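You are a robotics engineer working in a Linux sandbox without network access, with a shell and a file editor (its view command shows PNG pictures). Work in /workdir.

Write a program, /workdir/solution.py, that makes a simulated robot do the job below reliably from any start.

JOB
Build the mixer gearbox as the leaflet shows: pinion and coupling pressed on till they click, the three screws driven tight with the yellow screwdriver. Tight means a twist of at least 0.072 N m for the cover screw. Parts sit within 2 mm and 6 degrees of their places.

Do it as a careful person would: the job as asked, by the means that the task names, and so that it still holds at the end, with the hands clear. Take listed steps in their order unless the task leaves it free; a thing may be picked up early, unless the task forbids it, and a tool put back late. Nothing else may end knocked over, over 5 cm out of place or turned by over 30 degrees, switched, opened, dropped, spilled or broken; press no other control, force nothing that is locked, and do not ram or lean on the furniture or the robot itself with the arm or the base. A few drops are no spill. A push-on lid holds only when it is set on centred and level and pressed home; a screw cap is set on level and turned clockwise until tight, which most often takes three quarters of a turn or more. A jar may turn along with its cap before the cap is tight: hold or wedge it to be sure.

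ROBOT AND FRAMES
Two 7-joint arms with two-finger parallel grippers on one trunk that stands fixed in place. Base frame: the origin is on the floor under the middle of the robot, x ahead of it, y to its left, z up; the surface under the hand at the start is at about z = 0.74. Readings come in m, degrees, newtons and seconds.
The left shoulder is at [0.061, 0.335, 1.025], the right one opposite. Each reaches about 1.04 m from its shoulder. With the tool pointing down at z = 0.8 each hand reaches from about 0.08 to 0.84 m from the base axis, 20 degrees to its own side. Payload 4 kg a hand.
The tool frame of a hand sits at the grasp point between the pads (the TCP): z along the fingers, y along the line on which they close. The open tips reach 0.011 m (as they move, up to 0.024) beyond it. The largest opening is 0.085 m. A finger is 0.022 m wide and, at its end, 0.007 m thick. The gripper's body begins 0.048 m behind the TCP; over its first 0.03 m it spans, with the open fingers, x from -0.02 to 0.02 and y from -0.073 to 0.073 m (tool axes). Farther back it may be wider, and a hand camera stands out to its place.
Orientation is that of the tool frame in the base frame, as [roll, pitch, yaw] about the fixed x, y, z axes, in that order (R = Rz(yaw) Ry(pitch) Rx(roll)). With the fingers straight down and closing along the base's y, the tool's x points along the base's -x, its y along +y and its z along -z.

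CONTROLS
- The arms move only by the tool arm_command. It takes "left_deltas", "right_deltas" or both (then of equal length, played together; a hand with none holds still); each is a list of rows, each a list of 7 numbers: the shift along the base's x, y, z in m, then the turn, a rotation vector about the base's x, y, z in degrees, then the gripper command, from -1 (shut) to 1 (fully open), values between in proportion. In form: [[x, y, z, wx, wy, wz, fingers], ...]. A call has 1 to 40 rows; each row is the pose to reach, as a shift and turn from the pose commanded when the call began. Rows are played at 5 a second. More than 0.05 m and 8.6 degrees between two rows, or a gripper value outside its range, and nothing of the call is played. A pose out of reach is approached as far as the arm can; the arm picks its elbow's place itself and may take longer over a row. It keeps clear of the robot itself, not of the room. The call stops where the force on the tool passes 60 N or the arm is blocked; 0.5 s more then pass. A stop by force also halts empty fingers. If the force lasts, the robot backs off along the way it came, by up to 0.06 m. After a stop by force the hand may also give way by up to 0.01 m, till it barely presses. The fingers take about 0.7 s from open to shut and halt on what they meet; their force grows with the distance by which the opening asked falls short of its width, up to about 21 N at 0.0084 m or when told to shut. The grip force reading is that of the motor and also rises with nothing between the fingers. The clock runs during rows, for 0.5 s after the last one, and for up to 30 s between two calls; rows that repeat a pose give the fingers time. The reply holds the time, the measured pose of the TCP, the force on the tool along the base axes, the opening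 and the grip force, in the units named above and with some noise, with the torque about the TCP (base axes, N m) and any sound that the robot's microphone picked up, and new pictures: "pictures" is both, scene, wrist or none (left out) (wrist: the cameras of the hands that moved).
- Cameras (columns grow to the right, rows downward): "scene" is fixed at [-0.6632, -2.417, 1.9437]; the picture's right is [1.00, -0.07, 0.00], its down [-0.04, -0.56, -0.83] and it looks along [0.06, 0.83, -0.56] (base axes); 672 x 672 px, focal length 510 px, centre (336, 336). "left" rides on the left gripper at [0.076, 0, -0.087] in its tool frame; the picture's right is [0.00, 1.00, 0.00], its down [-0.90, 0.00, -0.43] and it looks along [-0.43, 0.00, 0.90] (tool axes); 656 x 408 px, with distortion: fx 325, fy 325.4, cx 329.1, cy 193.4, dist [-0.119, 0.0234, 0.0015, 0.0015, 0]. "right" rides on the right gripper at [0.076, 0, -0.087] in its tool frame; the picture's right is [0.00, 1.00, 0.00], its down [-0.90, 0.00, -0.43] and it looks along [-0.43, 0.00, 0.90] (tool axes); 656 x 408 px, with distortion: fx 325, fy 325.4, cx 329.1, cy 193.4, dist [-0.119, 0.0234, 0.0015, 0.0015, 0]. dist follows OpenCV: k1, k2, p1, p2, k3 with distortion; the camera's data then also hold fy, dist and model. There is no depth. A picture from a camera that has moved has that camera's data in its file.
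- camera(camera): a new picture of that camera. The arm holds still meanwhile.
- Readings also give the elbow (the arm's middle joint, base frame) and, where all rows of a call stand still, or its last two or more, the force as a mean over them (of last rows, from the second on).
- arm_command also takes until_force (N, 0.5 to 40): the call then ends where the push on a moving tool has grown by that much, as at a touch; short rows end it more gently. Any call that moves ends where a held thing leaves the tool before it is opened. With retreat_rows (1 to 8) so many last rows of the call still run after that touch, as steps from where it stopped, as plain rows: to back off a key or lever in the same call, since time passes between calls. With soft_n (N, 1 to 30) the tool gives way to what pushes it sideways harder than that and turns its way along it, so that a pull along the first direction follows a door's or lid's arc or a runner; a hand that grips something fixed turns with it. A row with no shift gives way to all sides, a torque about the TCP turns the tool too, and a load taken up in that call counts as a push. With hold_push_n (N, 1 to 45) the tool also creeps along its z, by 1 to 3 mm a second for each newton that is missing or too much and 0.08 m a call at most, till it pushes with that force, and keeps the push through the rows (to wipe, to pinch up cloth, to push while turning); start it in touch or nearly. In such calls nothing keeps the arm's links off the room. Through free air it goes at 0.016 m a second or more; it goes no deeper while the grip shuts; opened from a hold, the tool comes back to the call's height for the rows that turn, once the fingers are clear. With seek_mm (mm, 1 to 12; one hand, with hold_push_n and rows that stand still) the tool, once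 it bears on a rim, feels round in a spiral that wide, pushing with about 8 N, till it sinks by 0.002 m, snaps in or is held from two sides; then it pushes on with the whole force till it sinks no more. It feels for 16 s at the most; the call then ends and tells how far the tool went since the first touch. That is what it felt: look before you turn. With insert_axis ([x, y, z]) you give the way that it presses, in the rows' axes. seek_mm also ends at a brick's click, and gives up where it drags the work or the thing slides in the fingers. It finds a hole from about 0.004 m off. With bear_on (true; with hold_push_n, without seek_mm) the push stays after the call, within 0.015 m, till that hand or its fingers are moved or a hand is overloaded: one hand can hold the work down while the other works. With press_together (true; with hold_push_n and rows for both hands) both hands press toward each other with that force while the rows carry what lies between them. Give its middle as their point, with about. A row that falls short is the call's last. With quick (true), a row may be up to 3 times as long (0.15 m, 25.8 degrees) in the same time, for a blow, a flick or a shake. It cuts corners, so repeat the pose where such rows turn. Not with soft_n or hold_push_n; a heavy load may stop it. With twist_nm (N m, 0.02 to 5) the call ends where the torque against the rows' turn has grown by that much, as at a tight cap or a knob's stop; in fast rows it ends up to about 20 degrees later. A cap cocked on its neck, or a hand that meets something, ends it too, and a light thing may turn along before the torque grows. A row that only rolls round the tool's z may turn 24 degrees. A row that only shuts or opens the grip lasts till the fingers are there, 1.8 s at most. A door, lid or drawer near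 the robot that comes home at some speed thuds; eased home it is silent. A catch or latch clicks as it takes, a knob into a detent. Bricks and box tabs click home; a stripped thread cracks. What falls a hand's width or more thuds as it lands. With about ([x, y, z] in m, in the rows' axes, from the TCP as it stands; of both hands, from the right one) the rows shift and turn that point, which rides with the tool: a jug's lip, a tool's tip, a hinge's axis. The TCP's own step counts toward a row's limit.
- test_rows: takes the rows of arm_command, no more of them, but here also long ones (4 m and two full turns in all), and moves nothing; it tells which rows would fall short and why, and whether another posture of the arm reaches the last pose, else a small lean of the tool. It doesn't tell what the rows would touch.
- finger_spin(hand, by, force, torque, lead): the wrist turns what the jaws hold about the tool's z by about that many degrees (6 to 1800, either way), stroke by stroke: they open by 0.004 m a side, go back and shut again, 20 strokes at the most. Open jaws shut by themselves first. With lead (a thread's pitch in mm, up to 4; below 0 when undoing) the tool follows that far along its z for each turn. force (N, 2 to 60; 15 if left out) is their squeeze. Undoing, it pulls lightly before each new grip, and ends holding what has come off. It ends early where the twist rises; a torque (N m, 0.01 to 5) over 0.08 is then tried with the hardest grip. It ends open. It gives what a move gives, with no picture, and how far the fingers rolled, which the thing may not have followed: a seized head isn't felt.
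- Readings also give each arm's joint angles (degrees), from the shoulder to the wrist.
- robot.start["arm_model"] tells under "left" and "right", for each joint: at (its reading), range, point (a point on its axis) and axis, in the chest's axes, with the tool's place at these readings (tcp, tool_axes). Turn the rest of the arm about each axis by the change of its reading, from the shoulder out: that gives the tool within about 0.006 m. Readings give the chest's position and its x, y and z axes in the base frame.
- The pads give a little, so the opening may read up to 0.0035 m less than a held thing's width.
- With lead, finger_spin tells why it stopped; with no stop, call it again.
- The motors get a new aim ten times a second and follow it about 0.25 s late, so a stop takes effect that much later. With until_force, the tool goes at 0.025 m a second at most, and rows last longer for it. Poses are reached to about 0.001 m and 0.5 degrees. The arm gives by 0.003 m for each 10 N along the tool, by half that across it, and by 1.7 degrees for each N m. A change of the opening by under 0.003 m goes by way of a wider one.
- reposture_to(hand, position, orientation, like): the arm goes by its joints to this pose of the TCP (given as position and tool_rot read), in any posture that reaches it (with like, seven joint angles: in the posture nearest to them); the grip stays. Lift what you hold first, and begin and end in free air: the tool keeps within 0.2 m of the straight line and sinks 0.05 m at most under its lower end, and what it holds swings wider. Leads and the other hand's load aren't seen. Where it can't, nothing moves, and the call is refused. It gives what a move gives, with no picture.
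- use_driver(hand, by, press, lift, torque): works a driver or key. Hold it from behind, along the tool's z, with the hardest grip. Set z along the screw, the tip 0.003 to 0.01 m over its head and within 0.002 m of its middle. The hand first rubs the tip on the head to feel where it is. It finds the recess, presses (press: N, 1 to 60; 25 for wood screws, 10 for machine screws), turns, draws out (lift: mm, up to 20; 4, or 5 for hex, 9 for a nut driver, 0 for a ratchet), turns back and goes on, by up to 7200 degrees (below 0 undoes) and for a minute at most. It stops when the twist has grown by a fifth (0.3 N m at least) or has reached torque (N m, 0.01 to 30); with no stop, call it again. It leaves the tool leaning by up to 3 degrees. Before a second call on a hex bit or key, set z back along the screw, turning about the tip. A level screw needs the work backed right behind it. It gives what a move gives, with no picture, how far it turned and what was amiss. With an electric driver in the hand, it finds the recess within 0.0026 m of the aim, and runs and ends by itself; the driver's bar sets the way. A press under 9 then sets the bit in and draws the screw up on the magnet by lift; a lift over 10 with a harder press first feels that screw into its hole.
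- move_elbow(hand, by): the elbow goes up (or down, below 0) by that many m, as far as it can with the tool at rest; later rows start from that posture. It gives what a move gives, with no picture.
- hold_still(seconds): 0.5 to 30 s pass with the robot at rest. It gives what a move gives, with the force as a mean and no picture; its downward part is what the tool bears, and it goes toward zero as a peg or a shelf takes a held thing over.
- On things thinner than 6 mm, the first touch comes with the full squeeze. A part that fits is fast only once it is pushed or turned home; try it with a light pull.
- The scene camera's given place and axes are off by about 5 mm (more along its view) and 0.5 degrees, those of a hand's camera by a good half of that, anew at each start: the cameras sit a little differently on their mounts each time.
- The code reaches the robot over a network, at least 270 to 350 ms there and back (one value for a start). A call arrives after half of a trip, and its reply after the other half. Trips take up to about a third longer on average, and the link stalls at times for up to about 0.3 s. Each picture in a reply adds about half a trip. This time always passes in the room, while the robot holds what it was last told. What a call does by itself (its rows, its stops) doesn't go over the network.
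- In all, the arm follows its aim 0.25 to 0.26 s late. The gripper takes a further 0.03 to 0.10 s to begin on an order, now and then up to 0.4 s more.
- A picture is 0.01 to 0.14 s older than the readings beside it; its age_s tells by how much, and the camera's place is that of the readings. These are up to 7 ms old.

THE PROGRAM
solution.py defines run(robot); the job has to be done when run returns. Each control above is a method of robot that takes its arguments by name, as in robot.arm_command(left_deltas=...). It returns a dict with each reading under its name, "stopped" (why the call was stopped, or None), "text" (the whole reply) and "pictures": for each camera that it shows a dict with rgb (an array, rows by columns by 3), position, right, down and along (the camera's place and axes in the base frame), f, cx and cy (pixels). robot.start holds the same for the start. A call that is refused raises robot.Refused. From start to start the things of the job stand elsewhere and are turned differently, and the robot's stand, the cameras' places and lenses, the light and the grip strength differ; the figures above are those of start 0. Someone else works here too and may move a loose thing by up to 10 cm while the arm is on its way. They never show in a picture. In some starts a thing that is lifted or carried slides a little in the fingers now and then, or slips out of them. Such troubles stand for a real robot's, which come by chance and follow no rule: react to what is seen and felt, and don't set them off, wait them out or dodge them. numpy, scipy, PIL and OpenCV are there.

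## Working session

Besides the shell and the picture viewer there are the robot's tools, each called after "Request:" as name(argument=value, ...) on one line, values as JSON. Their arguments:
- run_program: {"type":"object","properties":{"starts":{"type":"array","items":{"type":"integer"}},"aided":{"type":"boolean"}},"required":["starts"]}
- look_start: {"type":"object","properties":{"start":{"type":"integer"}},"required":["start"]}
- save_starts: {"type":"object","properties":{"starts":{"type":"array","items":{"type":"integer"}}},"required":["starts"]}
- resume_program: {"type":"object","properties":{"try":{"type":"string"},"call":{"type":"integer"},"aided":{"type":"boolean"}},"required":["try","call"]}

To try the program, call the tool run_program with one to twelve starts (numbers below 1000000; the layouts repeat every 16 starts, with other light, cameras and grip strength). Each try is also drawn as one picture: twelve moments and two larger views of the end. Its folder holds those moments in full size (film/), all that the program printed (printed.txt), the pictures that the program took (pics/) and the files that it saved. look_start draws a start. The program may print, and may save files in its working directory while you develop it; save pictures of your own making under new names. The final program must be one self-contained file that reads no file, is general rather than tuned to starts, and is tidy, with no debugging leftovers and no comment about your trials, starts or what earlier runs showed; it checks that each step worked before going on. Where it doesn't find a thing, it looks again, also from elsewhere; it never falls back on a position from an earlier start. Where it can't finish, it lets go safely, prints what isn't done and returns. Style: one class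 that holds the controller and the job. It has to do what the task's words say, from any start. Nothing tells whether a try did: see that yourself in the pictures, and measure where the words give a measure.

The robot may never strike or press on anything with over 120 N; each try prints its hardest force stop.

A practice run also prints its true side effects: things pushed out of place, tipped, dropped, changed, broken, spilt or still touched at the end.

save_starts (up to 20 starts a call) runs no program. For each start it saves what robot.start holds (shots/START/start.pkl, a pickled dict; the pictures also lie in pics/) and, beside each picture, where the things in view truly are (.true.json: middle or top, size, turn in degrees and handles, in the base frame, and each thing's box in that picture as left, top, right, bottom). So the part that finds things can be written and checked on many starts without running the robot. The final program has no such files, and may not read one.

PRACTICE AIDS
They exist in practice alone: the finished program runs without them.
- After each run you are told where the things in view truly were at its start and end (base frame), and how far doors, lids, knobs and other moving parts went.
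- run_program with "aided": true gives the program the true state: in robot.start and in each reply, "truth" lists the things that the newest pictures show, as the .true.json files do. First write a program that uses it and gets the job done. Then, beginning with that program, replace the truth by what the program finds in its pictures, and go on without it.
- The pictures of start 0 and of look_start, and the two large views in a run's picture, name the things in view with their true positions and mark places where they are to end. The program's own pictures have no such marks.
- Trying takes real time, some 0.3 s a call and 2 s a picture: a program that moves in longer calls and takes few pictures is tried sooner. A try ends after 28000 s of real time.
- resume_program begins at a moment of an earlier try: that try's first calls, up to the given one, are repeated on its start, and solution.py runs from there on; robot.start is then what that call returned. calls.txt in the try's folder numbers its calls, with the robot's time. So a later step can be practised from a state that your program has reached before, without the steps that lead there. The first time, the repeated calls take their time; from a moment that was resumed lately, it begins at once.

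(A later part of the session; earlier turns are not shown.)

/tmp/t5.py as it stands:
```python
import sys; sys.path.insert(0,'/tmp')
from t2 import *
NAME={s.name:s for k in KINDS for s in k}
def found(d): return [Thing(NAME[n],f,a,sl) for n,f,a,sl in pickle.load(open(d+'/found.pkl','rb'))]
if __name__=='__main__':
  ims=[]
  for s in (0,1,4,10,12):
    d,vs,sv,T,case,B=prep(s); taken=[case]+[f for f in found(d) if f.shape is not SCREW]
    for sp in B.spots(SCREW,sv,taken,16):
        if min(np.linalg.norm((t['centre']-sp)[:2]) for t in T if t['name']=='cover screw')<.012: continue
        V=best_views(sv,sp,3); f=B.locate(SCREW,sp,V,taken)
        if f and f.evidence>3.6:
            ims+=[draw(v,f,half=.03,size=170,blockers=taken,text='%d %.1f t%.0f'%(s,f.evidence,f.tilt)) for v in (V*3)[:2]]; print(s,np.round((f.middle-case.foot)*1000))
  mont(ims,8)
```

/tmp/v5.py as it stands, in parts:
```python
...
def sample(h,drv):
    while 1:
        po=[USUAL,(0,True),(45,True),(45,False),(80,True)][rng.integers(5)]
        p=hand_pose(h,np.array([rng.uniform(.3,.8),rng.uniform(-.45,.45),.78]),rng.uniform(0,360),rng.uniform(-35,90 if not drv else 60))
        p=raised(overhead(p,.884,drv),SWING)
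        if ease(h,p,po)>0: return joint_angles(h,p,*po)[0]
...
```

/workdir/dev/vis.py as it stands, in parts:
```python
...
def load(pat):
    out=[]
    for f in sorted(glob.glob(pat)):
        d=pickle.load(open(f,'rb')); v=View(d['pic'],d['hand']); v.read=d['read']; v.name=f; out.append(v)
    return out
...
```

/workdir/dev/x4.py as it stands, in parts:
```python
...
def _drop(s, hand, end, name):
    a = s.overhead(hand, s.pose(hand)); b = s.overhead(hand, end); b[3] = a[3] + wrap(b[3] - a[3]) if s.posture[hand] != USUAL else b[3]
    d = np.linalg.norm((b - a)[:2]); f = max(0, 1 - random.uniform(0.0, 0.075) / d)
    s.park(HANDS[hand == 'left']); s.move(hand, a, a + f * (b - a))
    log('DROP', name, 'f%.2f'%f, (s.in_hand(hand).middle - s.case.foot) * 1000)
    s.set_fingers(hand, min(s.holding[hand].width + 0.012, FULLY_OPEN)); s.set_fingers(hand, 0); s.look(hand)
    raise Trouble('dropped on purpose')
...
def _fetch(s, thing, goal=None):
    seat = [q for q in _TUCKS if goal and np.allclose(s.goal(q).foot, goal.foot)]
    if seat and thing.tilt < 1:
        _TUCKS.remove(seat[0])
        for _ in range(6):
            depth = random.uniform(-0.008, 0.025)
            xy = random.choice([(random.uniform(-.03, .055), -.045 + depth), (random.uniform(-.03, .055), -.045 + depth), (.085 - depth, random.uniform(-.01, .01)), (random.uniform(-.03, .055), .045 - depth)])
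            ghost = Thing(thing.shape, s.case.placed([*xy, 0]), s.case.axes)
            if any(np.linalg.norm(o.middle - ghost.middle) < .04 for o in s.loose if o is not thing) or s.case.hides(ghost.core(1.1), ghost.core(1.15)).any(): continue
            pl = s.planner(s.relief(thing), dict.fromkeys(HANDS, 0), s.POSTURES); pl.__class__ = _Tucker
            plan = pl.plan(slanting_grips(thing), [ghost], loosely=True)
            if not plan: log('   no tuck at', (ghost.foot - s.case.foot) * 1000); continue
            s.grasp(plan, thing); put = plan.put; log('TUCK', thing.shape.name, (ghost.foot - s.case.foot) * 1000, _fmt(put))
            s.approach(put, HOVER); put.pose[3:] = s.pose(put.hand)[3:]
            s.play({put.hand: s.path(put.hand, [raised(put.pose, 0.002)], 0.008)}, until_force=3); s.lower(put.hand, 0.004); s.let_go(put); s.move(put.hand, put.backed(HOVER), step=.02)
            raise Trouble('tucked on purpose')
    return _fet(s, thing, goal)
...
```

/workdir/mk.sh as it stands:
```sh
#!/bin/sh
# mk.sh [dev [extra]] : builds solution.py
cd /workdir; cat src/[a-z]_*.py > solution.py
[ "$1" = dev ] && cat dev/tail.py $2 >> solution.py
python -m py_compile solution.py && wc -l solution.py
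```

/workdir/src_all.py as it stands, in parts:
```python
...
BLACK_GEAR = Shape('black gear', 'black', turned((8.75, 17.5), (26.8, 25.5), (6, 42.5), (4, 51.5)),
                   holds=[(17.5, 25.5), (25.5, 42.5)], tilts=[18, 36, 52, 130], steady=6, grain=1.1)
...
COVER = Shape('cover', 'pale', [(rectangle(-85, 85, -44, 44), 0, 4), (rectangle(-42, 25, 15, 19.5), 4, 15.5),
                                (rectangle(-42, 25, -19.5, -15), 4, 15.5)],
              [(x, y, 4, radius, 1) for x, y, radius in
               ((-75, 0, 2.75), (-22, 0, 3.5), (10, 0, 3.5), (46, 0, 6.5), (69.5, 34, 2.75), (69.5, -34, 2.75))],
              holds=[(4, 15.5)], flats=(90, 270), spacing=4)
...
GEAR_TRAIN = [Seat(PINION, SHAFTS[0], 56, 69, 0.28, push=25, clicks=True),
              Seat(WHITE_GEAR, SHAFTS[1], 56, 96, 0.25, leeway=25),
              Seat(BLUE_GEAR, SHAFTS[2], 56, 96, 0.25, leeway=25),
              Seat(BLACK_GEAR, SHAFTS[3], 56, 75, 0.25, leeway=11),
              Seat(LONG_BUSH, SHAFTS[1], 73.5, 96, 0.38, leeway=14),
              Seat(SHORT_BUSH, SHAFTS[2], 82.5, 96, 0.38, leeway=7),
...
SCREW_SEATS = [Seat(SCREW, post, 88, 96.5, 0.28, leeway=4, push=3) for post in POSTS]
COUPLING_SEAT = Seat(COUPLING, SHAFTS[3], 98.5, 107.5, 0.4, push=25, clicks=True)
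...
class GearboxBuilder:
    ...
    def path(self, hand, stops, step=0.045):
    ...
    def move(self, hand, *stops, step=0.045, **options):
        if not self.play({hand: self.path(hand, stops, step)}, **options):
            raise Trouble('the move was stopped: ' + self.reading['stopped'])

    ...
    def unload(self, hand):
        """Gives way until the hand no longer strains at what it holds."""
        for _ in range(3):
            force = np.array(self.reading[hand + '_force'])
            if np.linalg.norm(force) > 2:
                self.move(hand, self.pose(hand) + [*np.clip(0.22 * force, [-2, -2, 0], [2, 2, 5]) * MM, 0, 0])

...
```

```bash
cd /workdir; cat > /tmp/w7.py <<'E'
import glob,pickle,re,numpy as np,os
np.set_printoptions(precision=0,suppress=True)
TN={'pinion':'brass pinion','bearing':'ball bearing','coupling':'drive coupling','screw':'cover screw','cover':'gearbox cover','screwdriver':'cross screwdriver'}
tot=0
for d in sorted(glob.glob('runs/02[1-8]_start*')):
    if not os.path.exists(d+'/log.txt'): continue
    L=open(d+'/log.txt').read(); tot+=1
    for m in re.finditer(r'!! (\w+) #\d+ v(\d+): (?:the fingers did not close on the (.*)|the (.*) is not where it was seen|the fingers met something beside the (.*))',L):
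        n=int(m[2]); name=m[3] or m[4] or m[5]; tn=TN.get(name,name)
        def tr(rng):
            out={}
            for i in rng:
                for f in glob.glob(f'{d}/v_{i:03d}_*.pkl'):
                    k=pickle.load(open(f,'rb'))
                    for q in k['read'].get('truth',[]):
                        if q['name']==tn and k['case']: out[tuple(np.round((np.array(q['centre'])-k['case'][1])*200).astype(int))]=((np.array(q['centre'])-k['case'][1])*1000,q['tilt'])
            return list(out.values())
        a=tr(range(3,18))+tr([n-4,n-3]); b=tr(range(n+1,n+9))
        new=[q for q in b if all(np.linalg.norm(q[0]-p[0])>8 for p in a) and q[0][2]<40]; old=[q for q in a if all(np.linalg.norm(q[0]-p[0])>8 for p in b)]
        if new and old:
            o=min(old,key=lambda p:np.linalg.norm(p[0]-new[0][0])); print(d[5:],m[1],name,o[0],'->',new[0][0],'tilt',o[1],new[0][1],'d %.0f'%np.linalg.norm(o[0]-new[0][0]))
print(tot)
E
python /tmp/w7.py; grep -h -E "!!.*(leaves|left the|not in the fingers)" runs/02[1-8]_start*/log.txt | sed -E 's/#[0-9]+ v[0-9]+//; s/row [0-9]+//' | cut -c1-120 | sort | uniq -c | sort -rn
```

```text
022_start3 relocate long bush [-70. 112.   9.] -> [ -4. 136.   9.] tilt 0 0 d 70
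022_start7 relocate screw [-213.  -66.   -5.] -> [-201. -124.  -11.] tilt 0 80 d 60
023_start10 grasp long bush [68. 93.  9.] -> [ 72. 169.   9.] tilt 0 0 d 76
023_start6 grasp white gear [-129.  243.    9.] -> [-49. 296.   9.] tilt 0 0 d 96
023_start9 grasp pinion [-175.  107.    8.] -> [-142.   41.    8.] tilt 0 0 d 74
025_start19 grasp coupling [102. -23.  10.] -> [110.  36.  10.] tilt 0 0 d 60
025_start26 grasp long bush [69. 92.  9.] -> [ 64. 151.   9.] tilt 0 0 d 59
025_start31 grasp pinion [ -97. -117.    9.] -> [ -58. -160.    9.] tilt 0 0 d 58
026_start39 grasp pinion [-84. 113.   9.] -> [-44.  40.   9.] tilt 0 0 d 83
026_start47 grasp screw [ -5. 109.   3.] -> [-14. 106.   3.] tilt 80 80 d 9
028_start49 grasp white gear [ 86. 158.  10.] -> [ 38. 129.  10.] tilt 0 0 d 56
028_start55 grasp white gear [-127.   22.    9.] -> [-114.  -71.    9.] tilt 0 0 d 94
028_start58 relocate white gear [-151.   72.    9.] -> [-154.   53.    9.] tilt 1 0 d 19
59
      8   !! grasp : the move was stopped: stopped in  (right hand): the held thing left the tool; the commanded pose is now the
      6   !! insert : the move was stopped: stopped in  (left hand): the held thing left the tool; the commanded pose is now the
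      2   !! recover : the move was stopped: stopped in  (right hand): the held thing left the tool; the commanded pose is now t
      2   !! grasp : the screwdriver is not in the fingers as it should be
      2   !! grasp : the screw is not in the fingers as it should be
      1   !! take_aim : the screwdriver is not in the fingers as it should be
      1   !! recover : the move was stopped: stopped in  (left hand): the held thing left the tool; the commanded pose is now th
      1   !! insert : the screw is not in the fingers as it should be
      1   !! grasp : the pinion is not in the fingers as it should be
      1   !! grasp : the move was stopped: stopped in  (left hand): the held thing left the tool; the commanded pose is now the 
      1   !! gauge_bit : the screwdriver is not in the fingers as it should be
```

```bash
cd /workdir; for f in $(grep -l -E "screwdriver is not in the fingers" runs/02[1-8]_start*/log.txt); do echo == $f; grep -B3 -A6 -E "screwdriver is not in the fingers" $f | cut -c1-260; done; for f in $(grep -l -E "!! (insert|recover).*left the tool" runs/02[1-8]_start*/log.txt); do echo == $f; grep -B2 -E "!! (insert|recover).*left the tool" $f | cut -c1-130; head -1 $f; done
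```

```text
== runs/024_start10/log.txt
   seen v487 screwdriver m0.38 e11.4 err [ 3.9 -1.3  0.1] tilt 86/101
     #3022 t6918 reposture_to r {} [339.1 -97.  969.2] F [-0.3, -0.6, -0.7] T [0.0, -0.04, 0.01] w46.9 q [  42   39  -31   88 -145 -100   18]  []
   width 0.0/33.0
  !! grasp #3028 v487: the screwdriver is not in the fingers as it should be
     #3029 t6931 arm_command l {} [ 401.9  549.6 1000.6] F [0.2, 0.4, 1.2] T [0.0, 0.03, 0.01] w85.1 q [-72  25 -55  95  21  71  12] stopped in row 1 (right hand): the held thing left the tool; the commanded pose is now the measured  []
  !! recover #3029 v487: the move was stopped: stopped in row 1 (right hand): the held thing left the tool; the commanded pose is now the measured one
     #3033 t6948 reposture_to r {} [ 520.2 -269.8 1030.1] F [0.1, 0.3, 0.4] T [0.04, 0.02, 0.0] w85.3 q [-12  25 -29  81  12  77 -18]  []
stock pling(-83,-249)14 river(-167,-208)t86_12
     #3040 t6988 reposture_to r {} [312.5 -93.7 969.4] F [-0.3, -0.4, -0.3] T [0.03, -0.01, 0.0] w67.0 q [  44   38  -32   90 -146 -100   14]  []
   seen v496 screwdriver m0.48 e10.6 err [ 2.2 -2.8  4.1] tilt 86/173
== runs/024_start8/log.txt
   S v506 over -0.3 rz 850.8 drift [ 8.3 -4.2  2.6] head m0.44 [-0.2 -0.1] sw 65  scr [ 0.7 -0.5] -27.0 0.856 0
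     #2766 t6159 move_elbow r {} [ 517.5 -121.7 1034.6] F [0.6, 0.2, -1.0] T [0.02, -0.03, 0.01] w27.2 q [ -37   58 -101   93 -130  -68   14]  []
   width 27.2/33.0
  !! take_aim #2766 v506: the screwdriver is not in the fingers as it should be
     #2770 t6169 reposture_to r {} [ 370.3 -226.8  968.5] F [-0.2, -0.3, -0.6] T [0.03, 0.0, -0.01] w27.1 q [  30   41  -29   96 -139 -104   14]  []
     #2773 t6175 arm_command r {'until_force': 1.5} [ 369.6 -226.5  776.2] F [-0.4, 0.1, -0.5] T [0.0, -0.01, 0.02] w27.1 q [  34   63  -23   98 -133  -86    1] stopped in row 9 (right hand): the force on the tool changed by as much as was asked; the commanded
   set down r69/56(20, True) [ 370.1 -226.9  777. ]
     #2778 t6194 reposture_to r {} [ 519.7 -270.1 1029.9] F [-0.4, -0.5, -0.4] T [-0.01, 0.01, -0.04] w85.4 q [-12  25 -29  81  12  77 -18]  []
stock pling(-36,119)14 river(-121,-245)t86_16
     #2785 t6232 reposture_to r {} [ 367.9 -230.7  965.9] F [0.9, -0.3, 0.4] T [-0.01, -0.01, 0.0] w67.3 q [  30   40  -30   99 -138 -102   14]  []
== runs/025_start21/log.txt
     #319 t805 reposture_to r {} [ 568.6  -15.8 1138. ] F [-1.1, 2.8, -2.1] T [-0.1, 0.0, 0.0] w0.2 q [  -5   52  -86   48 -141  -92   40] stopped (right hand): the held thing left the tool; the commanded pose is now the measured one ['heard: thud', 'stopped (
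     #323 t818 arm_command r {'hold_push_n': 3} [590.7  48.1 989.3] F [0.2, 0.0, -0.1] T [0.01, 0.0, 0.0] w0.2 q [  -6   61  -80   66 -135  -67   31]  []
   width 0.2/33.0
  !! gauge_bit #323 v51: the screwdriver is not in the fingers as it should be
     #327 t833 reposture_to r {} [ 520.  -269.9 1030.1] F [0.0, -1.1, -0.4] T [0.0, 0.0, 0.0] w84.7 q [-12  25 -29  81  12  77 -18]  []
stock pling(-213,-146)t86_10 river(-58,-48)t86_11
   made room for screwdriver
  !! fetch #331 v59: there is no way to grip the screwdriver
stock pling(-213,-146)t86_10 river(-58,-48)t86_12
   made room for screwdriver
== runs/026_start35/log.txt
   seen v142 screwdriver m0.52 e12.0 err [ 0.4 -2.2 -2.9] tilt 86/0
     #534 t1318 arm_command r {} [ 510.7 -302.1  912.7] F [0.4, -0.1, -0.6] T [0.0, -0.02, 0.02] w0.0 q [  31   48   -1   87 -135  -86   36]  ['heard: thud']
   width 0.0/33.0
  !! grasp #534 v142: the screwdriver is not in the fingers as it should be
     #535 t1319 arm_command l {} [ 398.7  549.7 1001. ] F [-0.3, 0.2, -0.3] T [-0.01, -0.02, -0.02] w84.9 q [-65  21 -44  96  15  69  18] stopped in row 1 (right hand): the held thing left the tool; the commanded pose is now the measured  []
  !! recover #535 v142: the move was stopped: stopped in row 1 (right hand): the held thing left the tool; the commanded pose is now the measured one
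     #539 t1334 reposture_to r {} [ 519.9 -270.2 1029.6] F [-1.0, 0.2, -0.5] T [0.02, -0.02, -0.03] w84.9 q [-12  25 -30  81  12  77 -18]  []
stock pling(104,-23)14 river(-127,-265)t86_15
     #546 t1370 reposture_to r {} [ 515.1 -299.4  966.6] F [-0.1, 0.8, -0.5] T [0.01, 0.0, 0.0] w67.3 q [  31   44   -1   82 -135  -93   41]  []
   seen v151 screwdriver m0.46 e10.3 err [ 1.5 -2.1 -2.9] tilt 86/22
== runs/024_start10/log.txt
   grasp l101/0 w 27.2/27.9 open 42 held [ 0.3 -0.  28.4] plan [ 0.  -0.  26.7] q [-12  35 -52  99  30  61  50]
     #168 t474 arm_command l {} [489.4   5.2 916.8] F [1.0, 0.0, -0.6] T [0.0, 0.02, -0.02] w0.1 q [ 14  45 -44  77  31  71  30] s
  !! insert #168 v29: the move was stopped: stopped in row 8 (left hand): the held thing left the tool; the commanded pose is now 
--
  !! grasp #3028 v487: the screwdriver is not in the fingers as it should be
     #3029 t6931 arm_command l {} [ 401.9  549.6 1000.6] F [0.2, 0.4, 1.2] T [0.0, 0.03, 0.01] w85.1 q [-72  25 -55  95  21  71  1
  !! recover #3029 v487: the move was stopped: stopped in row 1 (right hand): the held thing left the tool; the commanded pose is 
case [490.6  50.3 754.4] err [0.6 0.3 0.4] tilt 0/0 28
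== runs/025_start17/log.txt
   grasp l173/0 w 12.9/11.9 open 26 held [-0.9 -0.  35. ] plan [ 0.  -0.  34.3] q [-36  41 -51  88  34  68 -22]
     #34 t119 arm_command l {} [585.6 116.  916.7] F [-0.3, -0.2, 0.0] T [0.03, -0.07, 0.0] w0.0 q [  6  45 -33  70  24  72 -95] s
  !! insert #34 v17: the move was stopped: stopped in row 11 (left hand): the held thing left the tool; the commanded pose is now 
case [589.3  49.9 753.8] err [-0.7 -0.1 -0.2] tilt 0/0 26
== runs/025_start20/log.txt
   grasp l135/0 w 42.1/43.6 open 58 held [ 0.2 -0.  23.1] plan [ 0. -0. 24.] q [ -9  61 -48  44  40  86  28]
     #56 t165 arm_command l {} [589.3  21.8 907.4] F [-0.1, -0.6, 0.2] T [-0.02, 0.01, 0.0] w0.0 q [ 11  56 -50  58  40  81   8] s
  !! insert #56 v19: the move was stopped: stopped in row 11 (left hand): the held thing left the tool; the commanded pose is now 
--
   grasp l88/-5 w 8.6/8.2 open 22 held [-22.1  -0.   26.8] plan [-22.2  -0.   26.7] q [ 24  60 -71  70  59  88  55]
     #351 t919 arm_command l {} [608.3 -76.  873.3] F [-3.4, -0.2, 1.8] T [0.02, 0.03, 0.01] w0.0 q [  78   83   54   46   18   75
  !! insert #351 v83: the move was stopped: stopped in row 3 (left hand): the held thing left the tool; the commanded pose is now 
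     #352 t920 arm_command l {} [608.7 -76.  876.9] F [-1.2, -0.4, 4.4] T [0.07, -0.1, -0.02] w0.0 q [  78   82   54   46   18   7
  !! recover #352 v83: the move was stopped: stopped in row 1 (left hand): the held thing left the tool; the commanded pose is now
case [590.5   0.3 754.5] err [0.5 0.3 0.5] tilt 0/0 26
== runs/025_start31/log.txt
   grasp l190/15 w 12.7/12.2 open 26 held [-2.7 -0.  28.2] plan [-2.4 -0.  28.2] q [ -3  47 -29  68  30  57 -29]
     #144 t424 arm_command l {} [690.4 -11.8 910.2] F [-0.6, -3.4, -1.0] T [0.27, -0.21, 0.09] w0.2 q [ 13  57 -39  50  34  66  -4
  !! insert #144 v34: the move was stopped: stopped in row 9 (left hand): the held thing left the tool; the commanded pose is now 
case [ 690.1 -100.8  753.7] err [ 0.1 -0.8 -0.3] tilt 0/0 26
== runs/026_start34/log.txt
   grasp l191/15 w 11.9/12.1 open 26 held [-2.5 -0.  28.5] plan [-2.4 -0.  28.2] q [  4  56 -25  48  28  66 -25]
     #165 t488 arm_command l {} [684.1 -28.5 910.8] F [-0.5, -0.4, 0.2] T [0.01, 0.01, 0.03] w0.3 q [ 23  56 -26  48  30  67 -35] 
  !! insert #165 v46: the move was stopped: stopped in row 10 (left hand): the held thing left the tool; the commanded pose is now
case [689.6 -50.6 753. ] err [-0.4 -0.6 -1. ] tilt 0/0 24
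== runs/026_start35/log.txt
  !! grasp #534 v142: the screwdriver is not in the fingers as it should be
     #535 t1319 arm_command l {} [ 398.7  549.7 1001. ] F [-0.3, 0.2, -0.3] T [-0.01, -0.02, -0.02] w84.9 q [-65  21 -44  96  15  
  !! recover #535 v142: the move was stopped: stopped in row 1 (right hand): the held thing left the tool; the commanded pose is n
case [640.4 -99.6 754.4] err [0.4 0.4 0.4] tilt 0/0 24
```

```bash
cd /workdir; python - <<'E'
s=open('dev/x4.py').read()
a=s.index('_EV = '); b=s.index('\n',a)
s=s[:a]+"_DROPS = [random.choice(GEAR_TRAIN[1:4]), random.choice(GEAR_TRAIN[4:] + GEAR_TRAIN[:1] + [COUPLING_SEAT]), random.choice(SCREW_SEATS), random.choice(SCREW_SEATS)]; _TUCKS = [q for q in random.sample(_ALL, 1) if q not in _DROPS and q.shape not in (COVER, BLACK_GEAR)]"+s[b:]
s=s.replace("random.uniform(0.0, 0.075)","random.uniform(0.0, 0.05)").replace("for _ in range(6):","for _ in range(3):")
s=s.replace("s.move(hand, a, a + f * (b - a))","b = a + f * (b - a); b[:2] += np.random.uniform(-.012, .012, 2); s.move(hand, a, b)")
open('dev/x4.py','w').write(s)
E
./mk.sh dev dev/x4.py; python dev/mock.py 6 2>&1 | tail -3; grep -E "Trace|Error|END" /tmp/mock/log.txt
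```

```text
2162 solution.py
Trouble: dropped on purpose.
Trouble: dropped on purpose.
The gearbox is built.
```

```bash
cd /workdir; ls; wc -l src/*.py; cat mk.sh; cat dev/x4.py; cat dev/tail.py
```

```text
__pycache__
dev
mk.sh
pics
runs
shots
solution.py
src
src_all.py
start0
   202 src/a_head.py
   182 src/b_view.py
   211 src/c_shape.py
    83 src/d_parts.py
   267 src/e_find.py
   329 src/f_plan.py
   748 src/g_job.py
  2022 total
#!/bin/sh
# mk.sh [dev [extra]] : builds solution.py
cd /workdir; cat src/[a-z]_*.py > solution.py
[ "$1" = dev ] && cat dev/tail.py $2 >> solution.py
python -m py_compile solution.py && wc -l solution.py

# practice: deliberate drops near and on the case, and parts tucked under its plate; no driving
import random
Dev.ATTEMPTS = 8
_ALL = GEAR_TRAIN + SCREW_SEATS + [COUPLING_SEAT]
_DROPS = [random.choice(GEAR_TRAIN[1:4]), random.choice(GEAR_TRAIN[4:] + GEAR_TRAIN[:1] + [COUPLING_SEAT]), random.choice(SCREW_SEATS), random.choice(SCREW_SEATS)]; _TUCKS = [q for q in random.sample(_ALL, 1) if q not in _DROPS and q.shape not in (COVER, BLACK_GEAR)]
def _drop(s, hand, end, name):
    a = s.overhead(hand, s.pose(hand)); b = s.overhead(hand, end); b[3] = a[3] + wrap(b[3] - a[3]) if s.posture[hand] != USUAL else b[3]
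    d = np.linalg.norm((b - a)[:2]); f = max(0, 1 - random.uniform(0.0, 0.05) / d)
    s.park(HANDS[hand == 'left']); b = a + f * (b - a); b[:2] += np.random.uniform(-.012, .012, 2); s.move(hand, a, b)
    log('DROP', name, 'f%.2f'%f, (s.in_hand(hand).middle - s.case.foot) * 1000)
    s.set_fingers(hand, min(s.holding[hand].width + 0.012, FULLY_OPEN)); s.set_fingers(hand, 0); s.look(hand)
    raise Trouble('dropped on purpose')
_ins = Dev.insert
def _insert(s, put, seat):
    if seat in _DROPS:
        _DROPS.remove(seat); _drop(s, put.hand, put.pose, seat.shape.name)
    return _ins(s, put, seat)
Dev.insert = _insert
Dev.tighten = lambda s: True
Dev.return_driver = lambda s: True
class _Tucker(Planner):
    def reaches(s, grip, foot, headings, lean, gaps, limits, slanting=False):
        return Planner.reaches(s, grip, foot, headings, lean, gaps, limits, True)
_fet = Dev.fetch
def _fetch(s, thing, goal=None):
    seat = [q for q in _TUCKS if goal and np.allclose(s.goal(q).foot, goal.foot)]
    if seat and thing.tilt < 1:
        _TUCKS.remove(seat[0])
        for _ in range(3):
            depth = random.uniform(-0.008, 0.025)
            xy = random.choice([(random.uniform(-.03, .055), -.045 + depth), (random.uniform(-.03, .055), -.045 + depth), (.085 - depth, random.uniform(-.01, .01)), (random.uniform(-.03, .055), .045 - depth)])
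            ghost = Thing(thing.shape, s.case.placed([*xy, 0]), s.case.axes)
            if any(np.linalg.norm(o.middle - ghost.middle) < .04 for o in s.loose if o is not thing) or s.case.hides(ghost.core(1.1), ghost.core(1.15)).any(): continue
            pl = s.planner(s.relief(thing), dict.fromkeys(HANDS, 0), s.POSTURES); pl.__class__ = _Tucker
            plan = pl.plan(slanting_grips(thing), [ghost], loosely=True)
            if not plan: log('   no tuck at', (ghost.foot - s.case.foot) * 1000); continue
            s.grasp(plan, thing); put = plan.put; log('TUCK', thing.shape.name, (ghost.foot - s.case.foot) * 1000, _fmt(put))
            s.approach(put, HOVER); put.pose[3:] = s.pose(put.hand)[3:]
            s.play({put.hand: s.path(put.hand, [raised(put.pose, 0.002)], 0.008)}, until_force=3); s.lower(put.hand, 0.004); s.let_go(put); s.move(put.hand, put.backed(HOVER), step=.02)
            raise Trouble('tucked on purpose')
    return _fet(s, thing, goal)
Dev.fetch = _fetch
_ts = Dev.take_stock
def _take(s, *a, **k):
    _ts(s, *a, **k)
    for q in s.truth:
        if abs(q['centre'][0] - s.case.foot[0]) < .075 and abs(q['centre'][1] - s.case.foot[1]) < .11 and q['name'] not in ('gear case', 'green work board') and not any(np.linalg.norm(m.middle - q['centre']) < .003 for m in s.mounted):
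            log('   near case:', q['name'], (q['centre'] - s.case.foot) * 1000, 'tilt', q['tilt'])
Dev.take_stock = _take


# ================= dev logging
import pickle, time as _time, traceback
np.set_printoptions(precision=1, suppress=True, linewidth=200)
_LOG = open('log.txt', 'w')
def log(*a): print(*a, file=_LOG, flush=True)
_TN = {'pinion':'brass pinion','bearing':'ball bearing','coupling':'drive coupling','screw':'cover screw','cover':'gearbox cover','screwdriver':'cross screwdriver','case':'gear case'}
def _pk(t): return None if t is None else (t.shape.name, t.foot, t.axes, t.slack)
class Dev(GearboxBuilder):
    n = 0; calls = 0; t0 = _time.time(); truth = []; stack = []
    def call(self, control, **a):
        try: super().call(control, **a)
        except Trouble as e:
            log('  ?? refused', str(e)[:140], np.round(self.joints(a.get('hand', 'right'))).astype(int), np.round(a.get('like', [0])).astype(int)); raise
        self.calls += 1; r = self.reading
        if 'truth' in r and r.get('pictures'): self.truth = r['truth']
        extra = [l[:230] for l in r['text'].split('\n') if not l.startswith(('time','left_','right_','chest','left joints','right joints','hardest','stops so','stopped in','picture','pics'))and l.strip()]
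        odd = r.get('stopped') or control not in ('arm_command','camera') or 'hold_push_n' in a or any(k in r['text'] for k in ('heard','out of reach'))
        if odd and control != 'camera':
            h = a.get('hand') or ('left' if 'left_deltas' in a else 'right')
            log('     #%d t%.0f %s %s'%(self.calls, r['time'], control, h[0]), {k:v for k,v in a.items() if k in('hold_push_n','seek_mm','until_force','twist_nm')}, np.array(r[h+'_position'])*1000, 'F', r[h+'_force'], 'T', r[h+'_ft_torque'], 'w%.1f'%(r[h+'_grip_width']*1000), 'q', np.round(r[h+'_joint angles']).astype(int), (r['stopped'] or '')[:100], extra)
    def view(self, hand):
        v = super().view(hand); self.n += 1; g = self.holding[hand]
        pickle.dump({'pic': self.reading['pictures'][hand], 'hand': hand, 'mount': self.mounts[hand].copy(), 'read': {k:x for k,x in self.reading.items() if k not in('pictures','text')},
                     'case': _pk(self.case), 'loose': [_pk(t) for t in self.loose], 'mounted': [_pk(t) for t in self.mounted], 'held': _pk(g and self.in_hand(hand))},
                    open('v_%03d_%s.pkl'%(self.n, '-'.join(self.stack[-2:])), 'wb'))
        return v
    def err(self, t):
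        c = [q for q in self.truth if q['name'] == _TN.get(t.shape.name, t.shape.name)]
        if not c: return '?'
        q = min(c, key=lambda q: np.linalg.norm(q['centre'] - t.middle))
        return 'err %s tilt %.0f/%s' % ((t.middle - q['centre']) * 1000, t.tilt, q['tilt'])
def _wrap(name, after=None):
    def f(self, *a, **k):
        self.stack.append(name)
        try: r = getattr(GearboxBuilder, name)(self, *a, **k)
        except Trouble as e:
            if not getattr(e, 'told', 0): log('  !! %s #%d v%d: %s' % (name, self.calls, self.n, e)); e.told = 1
            raise
        finally: self.stack.pop()
        if after: after(self, r, *a)
        return r
    if hasattr(GearboxBuilder, name): setattr(Dev, name, f)
def _fmt(r): return '%s%d/%d%s'%(r.hand[0], r.pose[3]-bearing(r.pose[:3]-shoulder(r.hand)), r.pose[4], '' if r.posture==USUAL else r.posture) + (' SLANT' if r.slanting else '')
_wrap('survey'); _wrap('recover'); _wrap('fetch'); _wrap('look_at'); _wrap('tighten')
_wrap('find_bench', lambda s, r: log('case', s.case.foot*1000, s.err(s.case), s.case.evidence))
_wrap('take_stock', lambda s, r: log('stock', ' '.join('%s(%d,%d)%s%.0f' % (t.shape.name[-5:], *((t.middle-s.case.foot)[:2]*1000), 't%.0f_'%t.tilt if t.tilt>1 else '', t.evidence) for t in s.loose)))
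_wrap('relocate', lambda s, r, *a: log('   seen v%d %s m%.2f e%.1f'%(s.n, r.shape.name, r.match, r.evidence), s.err(r)))
_wrap('study', lambda s, r, t: log('   studied v%d %s at'%(s.n, t.shape.name), (t.middle-s.case.foot)*1000, 'was e%.1f t%.0f:'%(t.evidence, t.tilt), _loc[0] and 'm%.2f e%.1f '%(_loc[0].match, _loc[0].evidence) + s.err(_loc[0]), '' if r else 'REJECTED'))
_loc = [None]; _locate = Bench.locate
def _l(s, shape, *a):
    r = _locate(s, shape, *a)
    if shape is not STUD: _loc[0] = r
    return r
Bench.locate = _l
_wrap('grasp', lambda s, r, p, thing: log('   grasp', _fmt(p.take), 'w %.1f/%.1f open %.0f'%(s.reading[p.take.hand+'_grip_width']*1000, p.grip.width*1000, p.take.opening*1000), 'held', s.holding[p.take.hand].held.foot*1000, 'plan', p.grip.held.foot*1000, 'q', np.round(s.joints(p.take.hand)).astype(int)))
_wrap('insert', lambda s, r, put, seat: log('   insert', _fmt(put), 'foot-goal', (s.in_hand(put.hand).foot-s.goal(seat).foot)*1000, 'F', s.reading[put.hand+'_force'], r))
_wrap('set_down', lambda s, r, put: log('   set down', _fmt(put), put.pose[:3]*1000))
_wrap('glimpse', lambda s, r, hand, seat: log('   glimpse v%d m%.2f'%(s.n, _last[0].match), r, s.err(s.goal(seat)), '| case', s.err(s.case)))
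_fos = fit_on_seat; _seatfit = [None]
def fit_on_seat(*a):
    _seatfit[0] = _fos(*a); return _seatfit[0]
_wrap('examine', lambda s, r, seat: log('   examine v%d %s m%.2f e%.1f'%(s.n, seat.shape.name, _seatfit[0].match, _seatfit[0].evidence), bool(r), 'fit-goal', (_seatfit[0].middle - s.goal(seat).middle) * 1000, 'goal-truth', s.err(s.goal(seat))))
_wrap('press_afresh', lambda s, r, *a: log('   pressed afresh'))
_wrap('mount', lambda s, r, seat: r and log('MOUNTED', seat.shape.name, 't%.0f rt%.0f #%d'%(s.reading['time'], _time.time()-s.t0, s.calls)))
_last = [None]; _sighted = sighted
def sighted(*a):
    _last[0] = _sighted(*a); return _last[0]
_grips = Dev.grips
def _g(s, hand, grip):
    ok = _grips(s, hand, grip)
    if not ok: log('   width %.1f/%.1f' % (s.reading[hand+'_grip_width']*1000, grip.width*1000))
    return ok
Dev.grips = _g
def run(robot):
    job = Dev(robot)
    try: job.build()
    except Exception: log(traceback.format_exc()); print('CRASHED')
    log('END t%.0f rt%.0f'%(job.reading['time'], _time.time()-job.t0))
def _screw(s, p):
    c = [q for q in s.truth if q['name'] == 'cover screw' and np.linalg.norm((q['centre'] - p)[:2]) < .008]
    return c and ('scr', (p - c[0]['centre'])[:2] * 1000, c[0]['yaw'], c[0]['foot_top_z'][1], c[0]['tilt'])
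def _ns(s, r, hand, recess, heading, hold):
    h = s.holding[hand].held
    log('   S v%d'%s.n, 'over %.1f'%(r[0]*1000), 'rz %.1f'%(recess[2]*1000), 'drift', (h.foot - hold) * 1000, 'head m%.2f'%_last[0].match, (_last[0].foot - recess)[:2]*1000, 'sw %.0f'%s.swivel(hand), 'STOP' if r[1] else '', *(_screw(s, recess) or ()))
_wrap('take_aim'); _wrap('stroke', _ns); _wrap('gauge_bit', lambda s, r, hand, *a: log('   gauged', s.holding[hand].held.foot * 1000))
_wrap('drive', lambda s, r, *a: log('TIGHT t%.0f rt%.0f #%d'%(s.reading['time'], _time.time()-s.t0, s.calls)))
_wrap('make_room', lambda s, r, t: log('   made room for', t.shape.name)); _wrap('swing_high', lambda s, r, *a: log('   swung high', r))
_wrap('search_case', lambda s, r, shape: log('   searched case v%d'%s.n, shape.name, [('%s m%.2f e%.1f t%.0f'%((t.middle-s.case.foot)*1000, t.match, t.evidence, t.tilt)) for t in r], 'ground', [('%s m%.2f e%.1f'%((t.middle-s.case.foot)*1000, t.match, t.evidence)) for t in s.loose if t.shape is shape]))
```

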